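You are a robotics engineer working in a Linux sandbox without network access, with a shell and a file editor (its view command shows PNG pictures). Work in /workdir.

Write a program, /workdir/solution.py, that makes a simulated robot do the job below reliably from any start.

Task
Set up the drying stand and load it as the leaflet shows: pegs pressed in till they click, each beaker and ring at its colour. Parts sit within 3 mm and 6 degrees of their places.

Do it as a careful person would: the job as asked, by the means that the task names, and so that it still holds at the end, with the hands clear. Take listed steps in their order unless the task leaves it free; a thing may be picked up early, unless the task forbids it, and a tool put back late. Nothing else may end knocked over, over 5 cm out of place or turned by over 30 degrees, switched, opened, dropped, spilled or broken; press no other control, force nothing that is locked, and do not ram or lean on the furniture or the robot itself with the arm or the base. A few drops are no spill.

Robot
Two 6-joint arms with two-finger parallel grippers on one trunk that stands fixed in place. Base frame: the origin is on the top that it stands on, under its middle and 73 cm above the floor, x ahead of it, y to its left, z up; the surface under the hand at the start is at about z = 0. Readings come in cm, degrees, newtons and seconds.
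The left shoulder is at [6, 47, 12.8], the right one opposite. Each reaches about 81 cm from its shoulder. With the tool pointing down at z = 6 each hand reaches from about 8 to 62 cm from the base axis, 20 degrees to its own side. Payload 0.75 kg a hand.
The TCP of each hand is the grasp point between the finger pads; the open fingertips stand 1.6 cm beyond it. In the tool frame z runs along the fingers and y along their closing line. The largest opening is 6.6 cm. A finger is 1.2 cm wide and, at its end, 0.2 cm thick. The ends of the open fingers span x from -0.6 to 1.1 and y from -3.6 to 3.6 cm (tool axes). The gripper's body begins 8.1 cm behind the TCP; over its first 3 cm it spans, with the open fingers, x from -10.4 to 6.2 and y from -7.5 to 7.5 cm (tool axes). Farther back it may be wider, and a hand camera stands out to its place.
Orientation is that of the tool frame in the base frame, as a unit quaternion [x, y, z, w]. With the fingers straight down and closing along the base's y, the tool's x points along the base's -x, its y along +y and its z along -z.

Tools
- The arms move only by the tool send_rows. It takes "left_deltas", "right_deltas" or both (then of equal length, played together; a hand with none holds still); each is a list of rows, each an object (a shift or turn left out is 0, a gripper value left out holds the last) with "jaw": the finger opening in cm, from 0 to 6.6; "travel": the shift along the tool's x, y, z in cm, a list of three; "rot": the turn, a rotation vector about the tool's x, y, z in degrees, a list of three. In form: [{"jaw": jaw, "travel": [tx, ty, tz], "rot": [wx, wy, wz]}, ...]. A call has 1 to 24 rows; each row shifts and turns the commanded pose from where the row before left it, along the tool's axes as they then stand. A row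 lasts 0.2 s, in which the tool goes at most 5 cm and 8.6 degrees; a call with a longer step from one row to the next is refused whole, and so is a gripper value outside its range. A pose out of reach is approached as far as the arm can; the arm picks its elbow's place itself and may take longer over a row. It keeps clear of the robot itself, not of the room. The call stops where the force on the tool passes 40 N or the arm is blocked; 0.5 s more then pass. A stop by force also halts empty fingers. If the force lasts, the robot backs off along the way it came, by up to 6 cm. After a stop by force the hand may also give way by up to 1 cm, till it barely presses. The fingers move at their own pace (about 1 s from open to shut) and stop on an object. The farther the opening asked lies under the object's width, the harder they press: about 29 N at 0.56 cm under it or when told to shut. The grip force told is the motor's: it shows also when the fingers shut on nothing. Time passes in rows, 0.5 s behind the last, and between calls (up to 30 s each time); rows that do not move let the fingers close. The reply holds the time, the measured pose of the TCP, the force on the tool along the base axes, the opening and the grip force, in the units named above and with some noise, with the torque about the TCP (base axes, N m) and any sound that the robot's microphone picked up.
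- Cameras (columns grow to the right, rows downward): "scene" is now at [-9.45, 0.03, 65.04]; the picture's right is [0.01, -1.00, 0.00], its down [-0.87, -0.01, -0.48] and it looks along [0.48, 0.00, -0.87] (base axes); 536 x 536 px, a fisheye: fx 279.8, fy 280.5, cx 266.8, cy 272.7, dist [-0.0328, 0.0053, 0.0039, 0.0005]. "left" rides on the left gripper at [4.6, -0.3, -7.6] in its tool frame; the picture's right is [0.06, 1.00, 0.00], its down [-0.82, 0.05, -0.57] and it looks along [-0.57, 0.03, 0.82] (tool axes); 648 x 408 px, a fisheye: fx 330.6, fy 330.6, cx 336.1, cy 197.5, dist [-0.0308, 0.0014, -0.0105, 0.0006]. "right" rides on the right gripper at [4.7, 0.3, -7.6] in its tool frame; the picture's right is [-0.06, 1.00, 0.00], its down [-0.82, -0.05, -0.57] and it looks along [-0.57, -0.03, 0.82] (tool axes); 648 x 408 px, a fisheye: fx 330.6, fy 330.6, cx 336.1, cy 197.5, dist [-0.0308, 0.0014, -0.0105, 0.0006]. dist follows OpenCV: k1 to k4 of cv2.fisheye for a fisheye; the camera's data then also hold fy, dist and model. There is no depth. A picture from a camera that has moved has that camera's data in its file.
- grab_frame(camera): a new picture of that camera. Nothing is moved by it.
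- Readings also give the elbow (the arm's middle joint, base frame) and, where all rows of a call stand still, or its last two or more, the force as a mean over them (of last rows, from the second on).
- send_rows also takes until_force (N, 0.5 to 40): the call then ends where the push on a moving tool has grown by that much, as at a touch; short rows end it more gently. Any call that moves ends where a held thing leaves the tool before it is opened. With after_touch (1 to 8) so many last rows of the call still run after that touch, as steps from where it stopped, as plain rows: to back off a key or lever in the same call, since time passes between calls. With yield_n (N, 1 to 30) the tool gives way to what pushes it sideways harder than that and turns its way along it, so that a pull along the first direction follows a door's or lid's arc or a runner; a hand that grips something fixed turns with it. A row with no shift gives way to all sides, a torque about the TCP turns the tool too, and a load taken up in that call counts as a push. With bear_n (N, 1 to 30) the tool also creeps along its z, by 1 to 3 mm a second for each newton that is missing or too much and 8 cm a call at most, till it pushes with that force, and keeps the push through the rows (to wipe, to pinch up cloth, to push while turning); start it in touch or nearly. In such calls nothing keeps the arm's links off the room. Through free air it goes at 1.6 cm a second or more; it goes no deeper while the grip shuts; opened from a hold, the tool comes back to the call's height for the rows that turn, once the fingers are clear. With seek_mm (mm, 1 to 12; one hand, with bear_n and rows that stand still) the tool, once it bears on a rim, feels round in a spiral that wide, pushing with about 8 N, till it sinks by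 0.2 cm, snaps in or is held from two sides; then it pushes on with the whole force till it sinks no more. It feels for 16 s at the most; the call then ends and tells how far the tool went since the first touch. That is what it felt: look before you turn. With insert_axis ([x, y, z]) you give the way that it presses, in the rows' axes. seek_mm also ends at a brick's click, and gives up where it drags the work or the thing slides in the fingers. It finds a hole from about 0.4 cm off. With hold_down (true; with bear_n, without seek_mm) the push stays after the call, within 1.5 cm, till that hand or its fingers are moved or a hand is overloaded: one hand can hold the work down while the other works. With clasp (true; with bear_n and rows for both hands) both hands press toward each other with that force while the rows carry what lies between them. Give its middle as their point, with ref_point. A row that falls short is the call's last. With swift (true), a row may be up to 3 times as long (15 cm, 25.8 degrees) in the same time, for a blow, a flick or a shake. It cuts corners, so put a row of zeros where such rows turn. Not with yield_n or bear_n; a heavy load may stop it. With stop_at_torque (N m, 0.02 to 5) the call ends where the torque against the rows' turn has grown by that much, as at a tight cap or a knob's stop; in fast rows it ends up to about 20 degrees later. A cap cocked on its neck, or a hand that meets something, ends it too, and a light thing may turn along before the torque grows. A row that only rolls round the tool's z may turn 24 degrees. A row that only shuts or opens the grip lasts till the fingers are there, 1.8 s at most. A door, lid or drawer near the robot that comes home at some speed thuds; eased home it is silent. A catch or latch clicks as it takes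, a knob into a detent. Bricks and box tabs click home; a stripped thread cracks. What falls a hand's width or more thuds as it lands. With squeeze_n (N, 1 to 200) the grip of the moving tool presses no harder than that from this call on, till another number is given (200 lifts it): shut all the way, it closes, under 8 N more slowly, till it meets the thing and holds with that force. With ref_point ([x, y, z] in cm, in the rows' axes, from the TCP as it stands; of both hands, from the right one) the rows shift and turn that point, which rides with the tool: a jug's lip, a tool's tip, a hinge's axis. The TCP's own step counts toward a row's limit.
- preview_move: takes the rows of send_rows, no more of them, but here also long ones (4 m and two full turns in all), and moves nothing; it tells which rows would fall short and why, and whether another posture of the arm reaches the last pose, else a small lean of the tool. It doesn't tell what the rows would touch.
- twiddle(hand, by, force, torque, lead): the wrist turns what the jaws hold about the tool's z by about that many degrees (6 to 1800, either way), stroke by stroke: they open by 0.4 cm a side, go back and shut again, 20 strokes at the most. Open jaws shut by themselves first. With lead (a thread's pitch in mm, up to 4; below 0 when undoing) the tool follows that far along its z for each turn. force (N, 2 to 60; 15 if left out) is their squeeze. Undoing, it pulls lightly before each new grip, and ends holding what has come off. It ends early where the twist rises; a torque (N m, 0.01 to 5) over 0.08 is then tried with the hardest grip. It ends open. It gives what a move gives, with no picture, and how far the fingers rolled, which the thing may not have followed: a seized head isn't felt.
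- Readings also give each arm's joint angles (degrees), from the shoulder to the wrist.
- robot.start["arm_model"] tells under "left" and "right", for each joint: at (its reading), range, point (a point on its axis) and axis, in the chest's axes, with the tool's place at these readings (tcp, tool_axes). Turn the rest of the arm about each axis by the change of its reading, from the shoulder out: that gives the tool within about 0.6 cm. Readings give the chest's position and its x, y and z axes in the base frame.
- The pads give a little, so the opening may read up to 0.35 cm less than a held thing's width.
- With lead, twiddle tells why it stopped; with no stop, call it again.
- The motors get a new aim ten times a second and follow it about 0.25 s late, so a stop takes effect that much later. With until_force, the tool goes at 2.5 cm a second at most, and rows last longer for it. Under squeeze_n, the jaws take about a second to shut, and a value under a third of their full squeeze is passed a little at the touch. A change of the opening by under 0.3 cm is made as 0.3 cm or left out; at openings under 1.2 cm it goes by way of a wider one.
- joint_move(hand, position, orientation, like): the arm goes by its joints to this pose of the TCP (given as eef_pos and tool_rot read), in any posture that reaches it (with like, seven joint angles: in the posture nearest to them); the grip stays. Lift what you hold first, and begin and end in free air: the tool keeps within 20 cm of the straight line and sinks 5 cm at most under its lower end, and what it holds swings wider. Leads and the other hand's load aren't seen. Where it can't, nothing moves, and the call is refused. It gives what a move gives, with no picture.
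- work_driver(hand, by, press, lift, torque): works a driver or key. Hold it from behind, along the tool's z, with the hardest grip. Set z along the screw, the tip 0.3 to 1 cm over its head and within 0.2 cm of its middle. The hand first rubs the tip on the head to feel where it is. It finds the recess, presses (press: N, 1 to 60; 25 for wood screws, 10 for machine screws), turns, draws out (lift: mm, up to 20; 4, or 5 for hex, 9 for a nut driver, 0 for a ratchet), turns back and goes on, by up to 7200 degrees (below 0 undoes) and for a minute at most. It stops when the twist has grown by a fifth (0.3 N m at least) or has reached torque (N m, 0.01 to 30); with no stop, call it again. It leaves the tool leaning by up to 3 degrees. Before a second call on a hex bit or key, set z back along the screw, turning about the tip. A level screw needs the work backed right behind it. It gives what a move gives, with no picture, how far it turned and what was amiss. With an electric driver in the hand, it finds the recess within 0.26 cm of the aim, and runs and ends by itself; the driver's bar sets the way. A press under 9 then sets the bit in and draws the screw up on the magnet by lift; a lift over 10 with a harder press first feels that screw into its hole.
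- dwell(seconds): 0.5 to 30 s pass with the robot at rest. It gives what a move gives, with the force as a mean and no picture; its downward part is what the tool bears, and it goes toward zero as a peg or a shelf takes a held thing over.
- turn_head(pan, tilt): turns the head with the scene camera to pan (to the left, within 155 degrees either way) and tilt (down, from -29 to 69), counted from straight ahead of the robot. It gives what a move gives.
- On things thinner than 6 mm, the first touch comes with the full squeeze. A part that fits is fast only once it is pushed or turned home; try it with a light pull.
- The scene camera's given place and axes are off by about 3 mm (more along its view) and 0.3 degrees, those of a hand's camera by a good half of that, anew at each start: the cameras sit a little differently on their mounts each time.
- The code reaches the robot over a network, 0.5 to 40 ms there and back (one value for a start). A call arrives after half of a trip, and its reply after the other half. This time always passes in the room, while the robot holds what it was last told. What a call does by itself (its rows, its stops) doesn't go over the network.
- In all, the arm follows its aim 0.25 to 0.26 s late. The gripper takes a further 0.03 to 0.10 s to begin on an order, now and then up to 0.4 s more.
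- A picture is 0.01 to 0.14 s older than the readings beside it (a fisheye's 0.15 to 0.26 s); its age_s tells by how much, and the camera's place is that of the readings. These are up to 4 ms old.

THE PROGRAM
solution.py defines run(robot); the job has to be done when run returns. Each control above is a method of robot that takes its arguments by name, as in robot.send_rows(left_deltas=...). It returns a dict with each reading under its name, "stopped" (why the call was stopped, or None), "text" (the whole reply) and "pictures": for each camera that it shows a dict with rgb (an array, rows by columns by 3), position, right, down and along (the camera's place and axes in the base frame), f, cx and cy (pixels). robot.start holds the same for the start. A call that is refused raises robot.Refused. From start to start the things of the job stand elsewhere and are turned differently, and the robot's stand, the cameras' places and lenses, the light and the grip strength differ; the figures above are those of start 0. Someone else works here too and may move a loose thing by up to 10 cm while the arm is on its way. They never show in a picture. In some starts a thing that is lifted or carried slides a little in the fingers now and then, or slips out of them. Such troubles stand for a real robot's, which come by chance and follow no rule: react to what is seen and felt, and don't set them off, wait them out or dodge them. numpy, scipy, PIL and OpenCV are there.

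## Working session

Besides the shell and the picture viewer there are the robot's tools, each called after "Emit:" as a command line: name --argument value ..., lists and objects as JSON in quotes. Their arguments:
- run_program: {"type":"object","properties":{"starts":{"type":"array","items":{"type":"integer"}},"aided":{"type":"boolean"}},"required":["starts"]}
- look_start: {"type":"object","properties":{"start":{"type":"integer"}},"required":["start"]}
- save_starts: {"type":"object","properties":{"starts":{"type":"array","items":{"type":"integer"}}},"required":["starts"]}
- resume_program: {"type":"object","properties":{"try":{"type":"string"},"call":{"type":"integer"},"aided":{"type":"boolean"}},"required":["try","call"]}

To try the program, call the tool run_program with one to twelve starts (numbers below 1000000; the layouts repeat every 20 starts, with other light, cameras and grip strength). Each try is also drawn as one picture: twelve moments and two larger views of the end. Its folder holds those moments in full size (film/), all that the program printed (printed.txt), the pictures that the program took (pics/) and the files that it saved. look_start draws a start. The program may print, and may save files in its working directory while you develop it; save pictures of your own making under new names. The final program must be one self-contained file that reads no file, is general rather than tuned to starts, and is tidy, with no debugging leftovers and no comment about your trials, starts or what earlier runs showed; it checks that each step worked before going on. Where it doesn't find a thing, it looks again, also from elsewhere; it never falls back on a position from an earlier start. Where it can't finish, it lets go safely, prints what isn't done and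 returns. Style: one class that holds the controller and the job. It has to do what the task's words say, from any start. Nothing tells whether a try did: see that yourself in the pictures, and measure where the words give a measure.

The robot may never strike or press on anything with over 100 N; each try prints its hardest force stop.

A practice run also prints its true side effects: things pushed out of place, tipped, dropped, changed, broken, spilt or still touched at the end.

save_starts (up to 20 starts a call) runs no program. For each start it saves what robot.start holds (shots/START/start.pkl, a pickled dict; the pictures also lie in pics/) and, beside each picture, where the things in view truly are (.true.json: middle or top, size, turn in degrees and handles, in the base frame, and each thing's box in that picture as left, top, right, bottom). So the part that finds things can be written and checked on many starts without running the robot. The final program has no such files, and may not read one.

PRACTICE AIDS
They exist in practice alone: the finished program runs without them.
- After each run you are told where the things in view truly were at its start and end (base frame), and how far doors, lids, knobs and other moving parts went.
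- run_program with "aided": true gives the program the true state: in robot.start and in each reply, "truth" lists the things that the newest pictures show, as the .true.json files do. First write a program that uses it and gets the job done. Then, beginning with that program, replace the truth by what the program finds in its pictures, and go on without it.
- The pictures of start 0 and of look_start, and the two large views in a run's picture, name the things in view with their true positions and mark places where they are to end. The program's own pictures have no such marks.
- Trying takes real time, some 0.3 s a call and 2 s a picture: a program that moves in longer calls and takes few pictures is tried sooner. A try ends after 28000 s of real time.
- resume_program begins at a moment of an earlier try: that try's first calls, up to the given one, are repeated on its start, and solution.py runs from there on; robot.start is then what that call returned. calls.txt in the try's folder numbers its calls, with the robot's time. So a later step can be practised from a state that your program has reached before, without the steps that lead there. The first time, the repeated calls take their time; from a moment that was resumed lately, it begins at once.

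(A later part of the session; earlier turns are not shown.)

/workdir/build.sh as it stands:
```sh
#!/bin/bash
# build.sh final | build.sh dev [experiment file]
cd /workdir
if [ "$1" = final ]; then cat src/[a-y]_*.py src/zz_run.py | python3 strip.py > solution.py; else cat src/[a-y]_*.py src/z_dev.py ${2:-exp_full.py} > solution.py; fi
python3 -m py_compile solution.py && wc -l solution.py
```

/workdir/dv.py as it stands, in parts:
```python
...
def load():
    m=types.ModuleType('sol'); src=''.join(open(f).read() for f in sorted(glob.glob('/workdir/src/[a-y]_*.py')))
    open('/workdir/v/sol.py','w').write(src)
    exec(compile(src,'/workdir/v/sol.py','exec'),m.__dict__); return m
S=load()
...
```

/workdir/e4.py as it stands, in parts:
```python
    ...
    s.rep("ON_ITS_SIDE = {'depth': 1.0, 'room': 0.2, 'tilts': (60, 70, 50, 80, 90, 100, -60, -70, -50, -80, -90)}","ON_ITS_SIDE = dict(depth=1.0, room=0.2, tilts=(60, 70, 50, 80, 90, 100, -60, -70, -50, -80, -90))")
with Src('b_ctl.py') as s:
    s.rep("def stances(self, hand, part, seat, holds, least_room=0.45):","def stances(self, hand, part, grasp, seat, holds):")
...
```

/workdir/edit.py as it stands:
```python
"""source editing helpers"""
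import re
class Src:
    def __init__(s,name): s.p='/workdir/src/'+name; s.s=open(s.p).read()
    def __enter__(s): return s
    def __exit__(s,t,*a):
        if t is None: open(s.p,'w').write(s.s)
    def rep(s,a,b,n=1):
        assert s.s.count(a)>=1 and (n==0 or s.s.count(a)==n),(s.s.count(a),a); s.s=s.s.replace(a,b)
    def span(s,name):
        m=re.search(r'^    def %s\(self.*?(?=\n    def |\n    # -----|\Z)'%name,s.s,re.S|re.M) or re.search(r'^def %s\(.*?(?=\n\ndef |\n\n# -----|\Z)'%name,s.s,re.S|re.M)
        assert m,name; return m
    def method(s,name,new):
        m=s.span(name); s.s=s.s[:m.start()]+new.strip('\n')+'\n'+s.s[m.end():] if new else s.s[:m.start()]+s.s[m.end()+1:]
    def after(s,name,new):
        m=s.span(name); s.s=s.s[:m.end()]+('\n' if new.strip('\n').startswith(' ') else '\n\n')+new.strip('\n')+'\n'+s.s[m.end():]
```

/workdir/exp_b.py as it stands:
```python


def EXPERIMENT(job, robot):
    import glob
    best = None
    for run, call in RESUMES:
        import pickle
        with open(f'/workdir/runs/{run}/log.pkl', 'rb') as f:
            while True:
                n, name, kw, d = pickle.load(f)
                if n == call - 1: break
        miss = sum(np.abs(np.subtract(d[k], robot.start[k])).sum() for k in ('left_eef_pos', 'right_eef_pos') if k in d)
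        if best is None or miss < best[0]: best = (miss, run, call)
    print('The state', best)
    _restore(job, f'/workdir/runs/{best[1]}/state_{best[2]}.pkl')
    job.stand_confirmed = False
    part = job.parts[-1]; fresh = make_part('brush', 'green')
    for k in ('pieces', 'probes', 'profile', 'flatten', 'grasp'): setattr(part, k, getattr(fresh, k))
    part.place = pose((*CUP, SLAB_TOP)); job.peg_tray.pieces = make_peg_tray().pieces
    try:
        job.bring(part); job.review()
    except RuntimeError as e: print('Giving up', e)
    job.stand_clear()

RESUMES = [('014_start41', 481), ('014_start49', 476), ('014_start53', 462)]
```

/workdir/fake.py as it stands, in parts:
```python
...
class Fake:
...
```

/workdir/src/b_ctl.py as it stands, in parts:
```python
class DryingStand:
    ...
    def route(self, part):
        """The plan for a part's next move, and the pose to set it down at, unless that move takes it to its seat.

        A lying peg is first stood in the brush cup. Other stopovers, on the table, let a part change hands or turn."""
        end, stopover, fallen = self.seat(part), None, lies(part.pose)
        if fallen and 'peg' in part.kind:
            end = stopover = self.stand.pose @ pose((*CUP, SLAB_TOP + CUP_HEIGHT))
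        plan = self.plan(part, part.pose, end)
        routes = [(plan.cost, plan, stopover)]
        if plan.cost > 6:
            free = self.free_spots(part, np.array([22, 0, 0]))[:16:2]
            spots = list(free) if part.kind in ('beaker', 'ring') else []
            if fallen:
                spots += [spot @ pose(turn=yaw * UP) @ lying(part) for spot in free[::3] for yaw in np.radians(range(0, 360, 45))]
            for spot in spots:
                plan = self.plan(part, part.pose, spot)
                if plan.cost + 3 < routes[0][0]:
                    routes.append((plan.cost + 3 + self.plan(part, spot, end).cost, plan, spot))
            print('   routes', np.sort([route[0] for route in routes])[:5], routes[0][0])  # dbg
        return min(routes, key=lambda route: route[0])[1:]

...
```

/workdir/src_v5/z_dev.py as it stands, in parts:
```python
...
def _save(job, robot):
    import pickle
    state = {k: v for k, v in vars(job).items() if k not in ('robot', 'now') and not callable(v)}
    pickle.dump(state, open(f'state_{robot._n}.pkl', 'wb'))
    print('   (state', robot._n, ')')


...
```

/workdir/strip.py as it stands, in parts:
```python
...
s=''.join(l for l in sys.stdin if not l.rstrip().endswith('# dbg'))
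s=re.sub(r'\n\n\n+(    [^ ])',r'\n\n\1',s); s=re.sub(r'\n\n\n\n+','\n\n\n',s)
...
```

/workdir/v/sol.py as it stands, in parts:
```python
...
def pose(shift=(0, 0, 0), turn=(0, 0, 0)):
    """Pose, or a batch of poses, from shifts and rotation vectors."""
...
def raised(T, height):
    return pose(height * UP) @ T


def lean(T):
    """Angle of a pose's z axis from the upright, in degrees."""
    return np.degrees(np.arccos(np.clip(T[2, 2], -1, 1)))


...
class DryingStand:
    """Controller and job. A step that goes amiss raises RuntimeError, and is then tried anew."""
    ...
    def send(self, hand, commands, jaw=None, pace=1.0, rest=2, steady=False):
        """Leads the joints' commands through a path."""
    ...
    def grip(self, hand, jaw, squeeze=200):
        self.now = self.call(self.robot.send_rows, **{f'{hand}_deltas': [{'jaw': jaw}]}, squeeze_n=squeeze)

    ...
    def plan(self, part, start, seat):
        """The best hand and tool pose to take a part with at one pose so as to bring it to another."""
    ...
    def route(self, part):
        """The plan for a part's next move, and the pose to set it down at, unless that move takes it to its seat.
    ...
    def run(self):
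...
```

View /workdir/v/a.png

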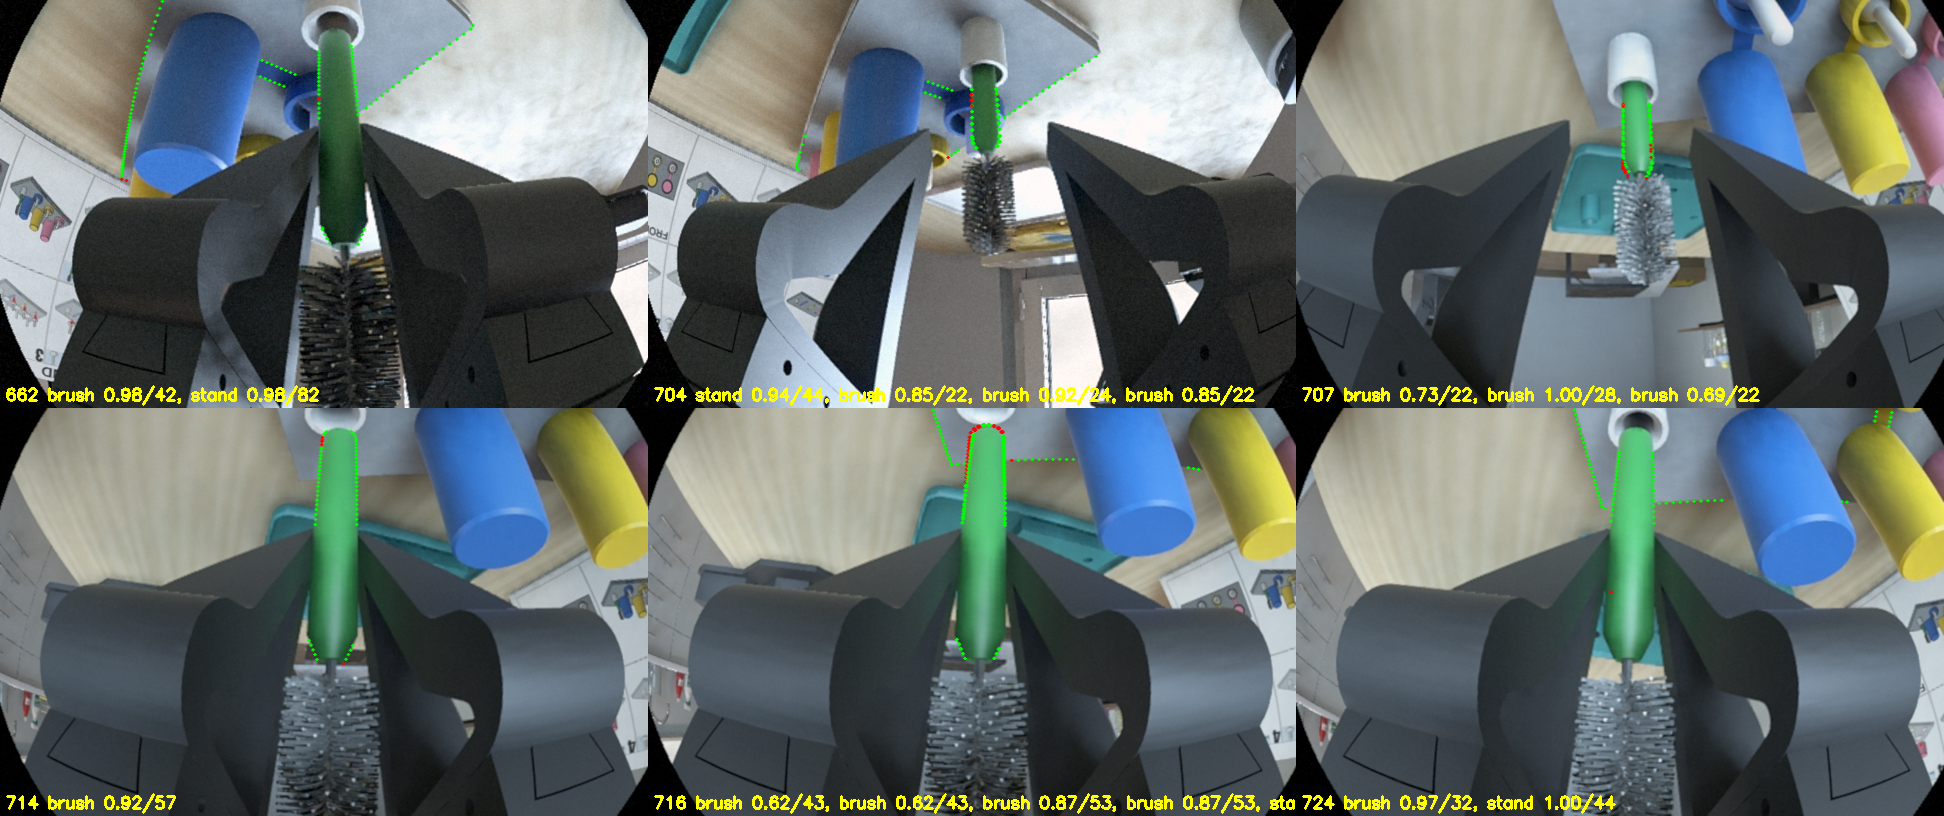

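```bash
cd /workdir && cp -r src src_v6 && python3 - <<'E'
from edit import Src
with Src('b_ctl.py') as s:
    s.rep("""            spots = list(free) if part.kind in ('beaker', 'ring') else []
""","""            spots = list(raised(free, -part.profile[0, 1]))
""")
E
./build.sh dev; grep -n "(state" runs/018_start50/dbg.txt | tail -22 | head -12; sed -n 745,766p runs/018_start50/dbg.txt | cut -c1-160; cat dv.py
```

```text
1460 solution.py
579:   (state 432 )
609:   (state 458 )
623:   (state 470 )
650:   (state 489 )
678:   (state 514 )
692:   (state 526 )
721:   (state 547 )
733:   (state 557 )
762:   (state 579 )
771:   (state 583 )
780:   (state 587 )
789:   (state 591 )
   creep 20.3 [-0.17 -0.27  0.  ] [15.9, -18.6, 0.3] 0.0
   creep 18.8 [-0.74  0.5   0.  ] [15.0, -16.8, 0.1] 0.0
   creep 14.3 [ 0.13 -0.41  0.  ] [16.5, -18.5, -0.7] 0.0
   creep 12.8 [-0.32 -0.05  0.  ] [15.1, -17.4, 0.3] 0.0
   creep 8.9 [ 0.18 -0.15  0.  ] [13.9, -17.4, -0.1] 0.0
   creep 7.1 [-0.13 -0.33  0.  ] [9.4, -11.0, -0.3] 0.0
   creep 4.9 [-0.37 -0.08  0.  ] [13.0, -14.5, 0.1] 0.0
   creep 3.4 [-0.62  0.48  0.  ] [11.8, -12.5, 0.7] 0.0
   creep -0.9 [ 0.02 -0.56  0.  ] [13.9, -16.5, 2.3] 0.0
   before read [0.55 0.06 0.1 ] lean [0.46 0.59] e [-0.09  0.08 -0.29  0.12  0.21 -0.02] [13.9, -16.5, 2.3]
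   glide [ 0.44 -1.79  1.63] [2.0, -2.2, -5.4]
[576 left]
   sight stand 0.99 139 [ 0.05 -0.39 -0.26  0.03 -0.04  0.1 ]
   sight blue ring 0.82 69 [-0.27  0.15  0.34 -0.34 -0.7  -0.  ]
   PLACED blue ring True False [0.4  0.13 0.42] lean 1.6
[579 right]
   sight peg tray 0.99 120 [ 1.1  -2.17 -0.01 -0.01  0.   -0.18]
   (state 579 )
   routes [inf] inf
[581 right]
   sight peg tray 0.98 118 [-0.01  0.08  0.09 -0.01  0.01  0.08]
   search brush 0.05 2 (array([ 26.04, -30.35,   1.26]), np.float64(86.5099393353026))
"""dev helpers for offline tests"""
import sys, pickle, glob, json, os, time
import numpy as np, cv2
from an import loadlog, frames
np.set_printoptions(precision=2, suppress=True, linewidth=190)
import types
def load():
    m=types.ModuleType('sol'); src=''.join(open(f).read() for f in sorted(glob.glob('/workdir/src/[a-y]_*.py')))
    open('/workdir/v/sol.py','w').write(src)
    exec(compile(src,'/workdir/v/sol.py','exec'),m.__dict__); return m
S=load()
def mkview(p):
    T=np.eye(4); u,_,v=np.linalg.svd(np.array([p['right'],p['down'],p['along']],float).T); T[:3,:3]=u@v; T[:3,3]=p['position']
    return types.SimpleNamespace(image=p['rgb'].astype(np.float32),pose=T,focal=np.array([p['f'],p['fy']]),centre=np.array([p['cx'],p['cy']]),dist=np.array(p['dist']),maps={})
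def draw(view,items,sc=2,crop=None):
    im=cv2.resize((255*(np.clip(view.image,0,255)/255)**.8).astype(np.uint8)[:,:,::-1],None,fx=sc,fy=sc,interpolation=cv2.INTER_CUBIC)
    for uv,col in items:
        for u,v in uv: cv2.circle(im,(int((u+.5)*sc*8-4),int((v+.5)*sc*8-4)),8,col,-1,cv2.LINE_AA,3)
    if crop is not None:
        x0,y0,x1,y1=(np.array(crop)*sc).astype(int); im=im[max(0,y0):y1,max(0,x0):x1]
    return im
def sheet(ims,cols,out='v/a.png'):
    H=max(i.shape[0] for i in ims); W=max(i.shape[1] for i in ims)
    ims=[cv2.copyMakeBorder(i,0,H-i.shape[0],0,W-i.shape[1],0) for i in ims]
    while len(ims)%cols: ims.append(ims[0]*0)
    cv2.imwrite(out,np.vstack([np.hstack(ims[i:i+cols]) for i in range(0,len(ims),cols)]))
```

```bash
cd /workdir && cat fake.py | head -60; cat > t50.py <<'E'
from dv import *
import fake
def state(run,call):
    job=S.DryingStand(fake.Fake(0))
    vars(job).update(pickle.load(open(f'runs/{run}/state_{call}.pkl','rb')))
    return job
if __name__=='__main__':
    job=state(sys.argv[1],int(sys.argv[2])); part=job.work
    t=time.time(); plan,stop=job.route(part)
    print(plan.hand,plan.cost,180-S.lean(np.linalg.inv(part.pose)@plan.tool),None if stop is None else stop[:3,3],time.time()-t)
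    if stop is not None:
        part.pose=stop; plan,stop=job.route(part)
        print(plan.hand,plan.cost,180-S.lean(np.linalg.inv(part.pose)@plan.tool),None if stop is None else stop[:3,3],time.time()-t)
E
python3 t50.py 018_start50 579
```

```text
"""kinematic dry run without pictures: catches coding errors before a try"""
from dv import *
class Fake:
    class Refused(Exception): pass
    def __init__(s,i):
        s.start=pickle.load(open(f'/workdir/shots/{i}/start.pkl','rb')); s.now={k:v for k,v in s.start.items() if k!='pictures'}; s.now['stopped']=None;  s.now['text']=''
        s.arms={h:S.make_arm(s.start['arm_model'][h],s.start['chest position']) for h in S.HANDS}; s.q={h:s.arms[h].rest.copy() for h in S.HANDS}; s.rows=0; s.calls=0; s.p={h:s.q[h].copy() for h in S.HANDS}
    def turn_head(s,**k): return dict(s.now)
    def dwell(s,**k): return dict(s.now)
    def grab_frame(s,camera): return dict(pictures={camera:s.start['pictures'][camera]},text='',stopped=None)
    def send_rows(s,**k):
        s.calls+=1
        for h in S.HANDS:
            rows=k.get(h+'_deltas',[]); assert len(rows)<=24
            for r in rows:
                t=np.array(r.get('travel',[0,0,0]),float); w=np.array(r.get('rot',[0,0,0]),float); assert np.linalg.norm(t)<=5 and np.linalg.norm(w)<=8.6,(t,w)
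                T=S.chain(s.arms[h],s.q[h])[0]@S.pose(t,np.radians(w)); s.q[h],ok=S.solve_joints(s.arms[h],T,S.chain,s.q[h]); s.rows+=1
                if not ok: print('UNREACHED',np.degrees(s.q[h]))
                s.p[h]=np.clip(s.p[h],s.q[h]-.85*S.PLAY,s.q[h]+.85*S.PLAY)
                if 'jaw' in r: s.now[h+'_opening']=r['jaw']
            T=S.chain(s.arms[h],s.p[h])[0]; s.now[h+'_eef_pos']=T[:3,3].tolist(); s.now[h+'_joint angles']=np.insert(np.degrees(s.p[h]),2,0).tolist()
        return dict(s.now)
if __name__=='__main__':
    for i in map(int,sys.argv[1:]):
        r=Fake(i); job=S.DryingStand(r); t=time.time(); job.survey(); print(time.time()-t)
        for h in S.HANDS:
            for al,d,sw,ti in S.CALIBRATION_VIEWS:
                t=time.time(); g=job.viewpoint(h,S.carry(job.stand.pose,np.array([al,0,2.]))[0],d,sw,ti,3); t1=time.time(); job.travel(h,g)
                print(h,np.degrees(g),job.tool(h)[:3,3],'%.2f %.2f'%(t1-t,time.time()-t1),r.rows)
            job.park(h)
   routes [8.66 8.78 8.84 8.89 8.94] inf
right 1.6971655942458366 30.0 [24. -3.  0.] 5.984314918518066
left 3.9609416498748122 30.0 None 6.355413198471069
```

```bash
cd /workdir && sed -i "s/^RESUMES = .*/RESUMES = [('018_start50', 579)]/" exp_b.py && ./build.sh dev exp_b.py; sed -n 575,582p runs/018_start50/calls.txt | cut -c1-100
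```

```text
1481 solution.py
575 640.1 s send_rows
576 640.1 s grab_frame
577 643.7 s send_rows
578 646.8 s send_rows
579 646.8 s grab_frame
580 648.7 s send_rows
581 648.7 s grab_frame
582 651.7 s send_rows
```

Emit:
resume_program --try "018_start50" --call 578 --aided true

```text
start 50: the program ran to its end; ended at 723 s after 56 calls; force stops 0; side effects: none; picture: runs/019_start50/film.png
truly, at the start (base frame, cm): stone drying stand base middle [38.0, 0.5, 2.7], turned 85.0 degrees; pink beaker middle [37.1, 22.5, 4.6], turned -93.0 degrees; pink beaker ring middle [29.1, 30.6, 1.5], turned -93.0 degrees; yellow beaker middle [38.0, 37.7, 4.6], turned -93.0 degrees; yellow beaker ring middle [28.7, 23.4, 1.5], turned -93.0 degrees; blue beaker middle [37.5, 30.1, 4.6], turned -93.0 degrees; blue beaker ring middle [29.6, 37.8, 1.5], turned -93.0 degrees; small green brush middle [27.0, -28.5, 6.8], turned -90.0 degrees; long drying peg middle [40.0, -22.0, 4.8], turned -90.0 degrees; short drying peg middle [34.0, -22.0, 3.6], turned -90.0 degrees; long drying peg middle [40.0, -28.5, 4.8], turned -90.0 degrees; short drying peg middle [34.0, -28.5, 3.6], turned -90.0 degrees; long drying peg middle [40.0, -35.0, 4.8], turned -90.0 degrees; short drying peg middle [34.0, -35.0, 3.6], turned -90.0 degrees; white beaker tray middle [33.3, 30.3, 0.7], turned -93.0 degrees; teal peg tray middle [34.0, -28.5, 1.7], turned -90.0 degrees
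truly, at the end (base frame, cm): stone drying stand base middle [38.0, 0.5, 2.7], turned 85.0 degrees; pink beaker middle [34.0, -9.4, 5.9], turned 102.0 degrees; pink beaker ring middle [41.0, -9.8, 2.8], turned -58.0 degrees; yellow beaker middle [34.6, -1.8, 5.9], turned -107.0 degrees; yellow beaker ring middle [41.6, -2.4, 2.8], turned -47.0 degrees; blue beaker middle [35.2, 5.8, 5.9], turned -117.0 degrees; blue beaker ring middle [42.2, 5.2, 2.8], turned -78.0 degrees; small green brush middle [38.9, 11.8, 8.1], turned 107.0 degrees; short drying peg middle [42.2, 5.2, 3.7], turned 147.0 degrees; short drying peg middle [41.0, -10.0, 3.7], turned -86.0 degrees; short drying peg middle [41.6, -2.4, 3.7], turned -25.0 degrees; white beaker tray middle [33.3, 30.3, 0.7], turned -93.0 degrees; teal peg tray middle [33.5, -28.8, 1.7], turned -90.0 degrees; yellow t-shirt middle [38.3, 53.5, 1.1], its own corners (two of the hem, then the upper outer ends) [[49.3, 56.3, 1.3], [49.2, 48.7, 0.8], [41.3, 46.9, 0.9], [41.3, 59.8, 1.1]], the middle of its top edge [49.5, 54.0, 0.9], 28% lying open
The state (np.float64(0.04999999999999716), '018_start50', 579)
The try took 104 s, cpu 8 s
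```

```bash
cd /workdir && cut -c1-150 runs/019_start50/dbg.txt | grep -v REVIEW
```

```text
The state (np.float64(0.04999999999999716), '018_start50', 579)
   (state 0 )
   routes [8.66 8.78 8.84 8.89 8.94] inf
PICK brush right 30 1.7
[2 right]
   sight brush 1.00 32 [ 1.23 -0.58  0.43 -0.03 -0.03  0.  ]
   glide [-1.54 -1.41 -0.85] [6.8, 8.1, -1.6]
   creep 11.6 [-1.5  -0.59  0.49] [6.8, 8.1, -1.6] 0.0
   creep 10.5 [-0.68  0.29 -0.1 ] [6.6, 9.3, -1.8] 0.0
   creep 8.3 [-1.02 -0.4   0.33] [6.0, 8.2, -1.8] 0.0
   creep 5.9 [ 0.12  0.17 -0.11] [5.9, 8.3, -2.2] 0.0
   creep 2.9 [ 0.96  0.18 -0.2 ] [5.4, 8.7, -2.8] 0.0
   creep 1.8 [-0.37  0.01  0.03] [4.0, 7.5, -1.6] 0.0
   creep -0.4 [-0.24  0.54 -0.28] [4.7, 7.4, -1.1] 0.0
   gripped 1.12 30.3
   glide [0.66 1.78 0.76] [1.1, 1.5, -6.2]
[12 right]
   hold brush 0.98 60 [ 0.05  1.06  0.13  0.57  0.67 -0.  ] 1.12
[15 right]
   hold brush 1.00 62 [-0.38 -0.22 -0.23 -0.06  0.34 -0.  ] 1.12
   glide [ 0.73 -1.65 -0.56] [-1.5, 0.9, 3.4]
   creep 24.6 [ 0.46 -1.54  0.  ] [-1.5, 0.9, 3.4] 0.0
   creep 24.1 [ 0.32 -1.12  0.  ] [-0.9, 1.6, 5.2] 0.6
   creep 22.3 [ 0.32 -0.49  0.  ] [-0.6, 0.7, 3.9] 0.6
   creep 20.1 [ 0.3  -0.27  0.  ] [0.0, 0.2, 5.6] 2.0
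   creep 16.9 [0.21 0.03 0.  ] [-0.2, 0.7, 3.6] 0.0
   creep 12.6 [0.01 0.6  0.  ] [0.4, 0.7, 4.9] 2.2
   creep 9.5 [-0.02 -0.25  0.  ] [-0.3, 0.8, 4.3] 2.0
   creep 6.3 [0.31 0.22 0.  ] [-0.1, 1.1, 4.5] 2.2
   creep 2.0 [-0.33  0.13  0.  ] [0.3, 1.0, 4.0] 0.0
   creep 0.2 [-0.51 -0.08  0.  ] [-1.1, 1.2, 3.7] 0.0
   glide [-0.25  0.61  0.03] [4.0, 9.7, -4.2]
   (state 28 )
PICK brush left 30 4.0
[31 left]
   sight brush 1.00 65 [ 0.05 -0.11 -0.88 -0.33 -0.23 -0.  ]
   glide [ 0.58 -0.07 -0.72] [-2.7, 10.0, 1.6]
   creep 10.8 [ 0.43  0.26 -0.05] [-2.7, 10.0, 1.6] 0.0
   creep 7.1 [0.29 0.03 0.05] [-2.3, 8.6, 2.0] 0.0
   creep 3.6 [-0.07 -0.29  0.15] [-4.0, 9.2, 1.3] 0.0
   creep -0.1 [-0.09 -0.04  0.  ] [-4.3, 9.5, 1.2] 0.0
   gripped 1.17 29.5
   (state 36 )
   glide [-0.08 -0.5   2.5 ] [0.9, -1.4, -6.3]
[38 left]
   hold brush 1.00 68 [ 0.2   0.16 -0.31  0.2  -0.5   0.  ] 1.17
[40 left]
   hold brush 0.84 51 [-0.46 -0.21 -0.25  0.17  0.02  0.  ] 1.17
   sight stand 0.89 93 [-0.28 -0.33 -0.43  0.08 -0.   -0.02]
   glide [0.44 0.36 1.93] [1.3, -0.6, 4.6]
   creep 4.6 [0.63 0.28 0.  ] [1.3, -0.6, 4.6] 0.0
   creep 1.2 [0.5  0.42 0.  ] [0.7, -0.7, 4.9] 1.7
[43 left]
   hold brush 0.91 39 [-0.89 -0.41  0.19  0.09 -0.3   0.  ] 1.17
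   sight stand 0.93 71 [-0.35  0.06 -0.02  0.01  0.01  0.05]
   creep 14.9 [-0.34  0.83  0.  ] [0.7, -0.7, 4.9] 0.0
   creep 12.9 [-0.39  0.7   0.  ] [0.4, 0.2, 5.2] 1.3
   creep 10.7 [0.28 0.35 0.  ] [0.7, -1.8, 4.2] 1.5
   creep 7.1 [0.29 0.54 0.  ] [0.6, -0.2, 4.3] 2.0
   creep 4.0 [0.11 0.31 0.  ] [1.2, -0.9, 4.8] 1.8
   creep -0.2 [-0.03  0.36  0.  ] [1.8, -1.4, 5.1] 2.0
   glide [-0.21 -0.06  1.62] [1.2, -0.5, 4.0]
   before read [-0.31 -0.28  1.38] lean [-0.36 -0.34] e [ 0.02  0.54  0.12 -0.2   0.14  0.25] [1.2, -0.5, 4.0]
   glide [-1.32 -1.03  0.44] [7.1, -8.8, -2.7]
[53 left]
   sight stand 1.00 36 [ 0.06  0.19  0.38  0.02  0.03 -0.32]
   sight brush 0.92 24 [-0.16  0.57  0.1  -0.06 -0.14  0.  ]
   PLACED brush True False [-0.16  0.57  0.1 ] lean 0.1
[55 left]
   sight stand 1.00 134 [ 0.9   0.43 -0.08 -0.03 -0.13  0.2 ]
   sight pink beaker 1.00 25 [-0.21 -0.47  0.55 -0.38 -0.56  0.  ]
   sight yellow beaker 0.99 72 [ 0.09  0.04 -0.03  0.12  0.38 -0.  ]
   sight blue beaker 0.90 55 [ 0.26  0.43 -0.81  0.1   0.21  0.  ]
   sight pink ring 0.96 24 [ 0.14  2.27  0.58  0.07  0.07 -0.  ]
   sight yellow ring 0.85 28 [-0.05  0.83 -0.16  0.08 -0.09 -0.  ]
   sight blue ring 0.89 33 [ 0.47 -0.27 -0.54  0.13 -0.32 -0.  ]
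The try took 104 s, cpu 8 s
```

```bash
cd /workdir && cat > exp_drop.py <<'E'


def EXPERIMENT(job, robot):
    rng = np.random.default_rng(int(abs(sum(robot.start['left_eef_pos']) * 1000 + sum(robot.start['right_eef_pos']) * 77777)))
    drops = {}
    for kinds in (('long peg', 'short peg'), ('beaker', 'ring', 'brush', 'beaker', 'ring')):
        kind = kinds[rng.integers(len(kinds))]
        drops[kind] = [int(rng.integers(1 if kind == 'brush' else 3)), float(rng.choice([0, rng.uniform(0.15, 1)], p=[0.3, 0.7]))]
    print('The drops', drops)
    travel, follow = job.travel, job.follow
    def dropping(hand, path, **k):
        job.follow = follow
        part = job.arms[hand].load
        follow(hand, [path[0] + drops[part.kind][1] * (path[1] - path[0])] if drops[part.kind][1] == 0 else [path[0], path[0] + drops[part.kind][1] * (path[1] - path[0])])
        job.grip(hand, min(part.grasp.width + 1.2, 6.6)); job.send(hand, [], rest=3); job.grip(hand, 0, part.grasp.squeeze)
        _save(job, robot)
        raise RuntimeError(f'DROPPED {part.name} at {part.pose[:3, 3]}')
    def wrapped(hand, *a, **k):
        part = job.arms[hand].load
        if part and part.kind in drops:
            drops[part.kind][0] -= 1
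            if drops[part.kind][0] == -1: job.follow = dropping
        return travel(hand, *a, **k)
    job.travel = wrapped
    job.run()
E
./build.sh dev exp_drop.py
```

```text
1481 solution.py
```

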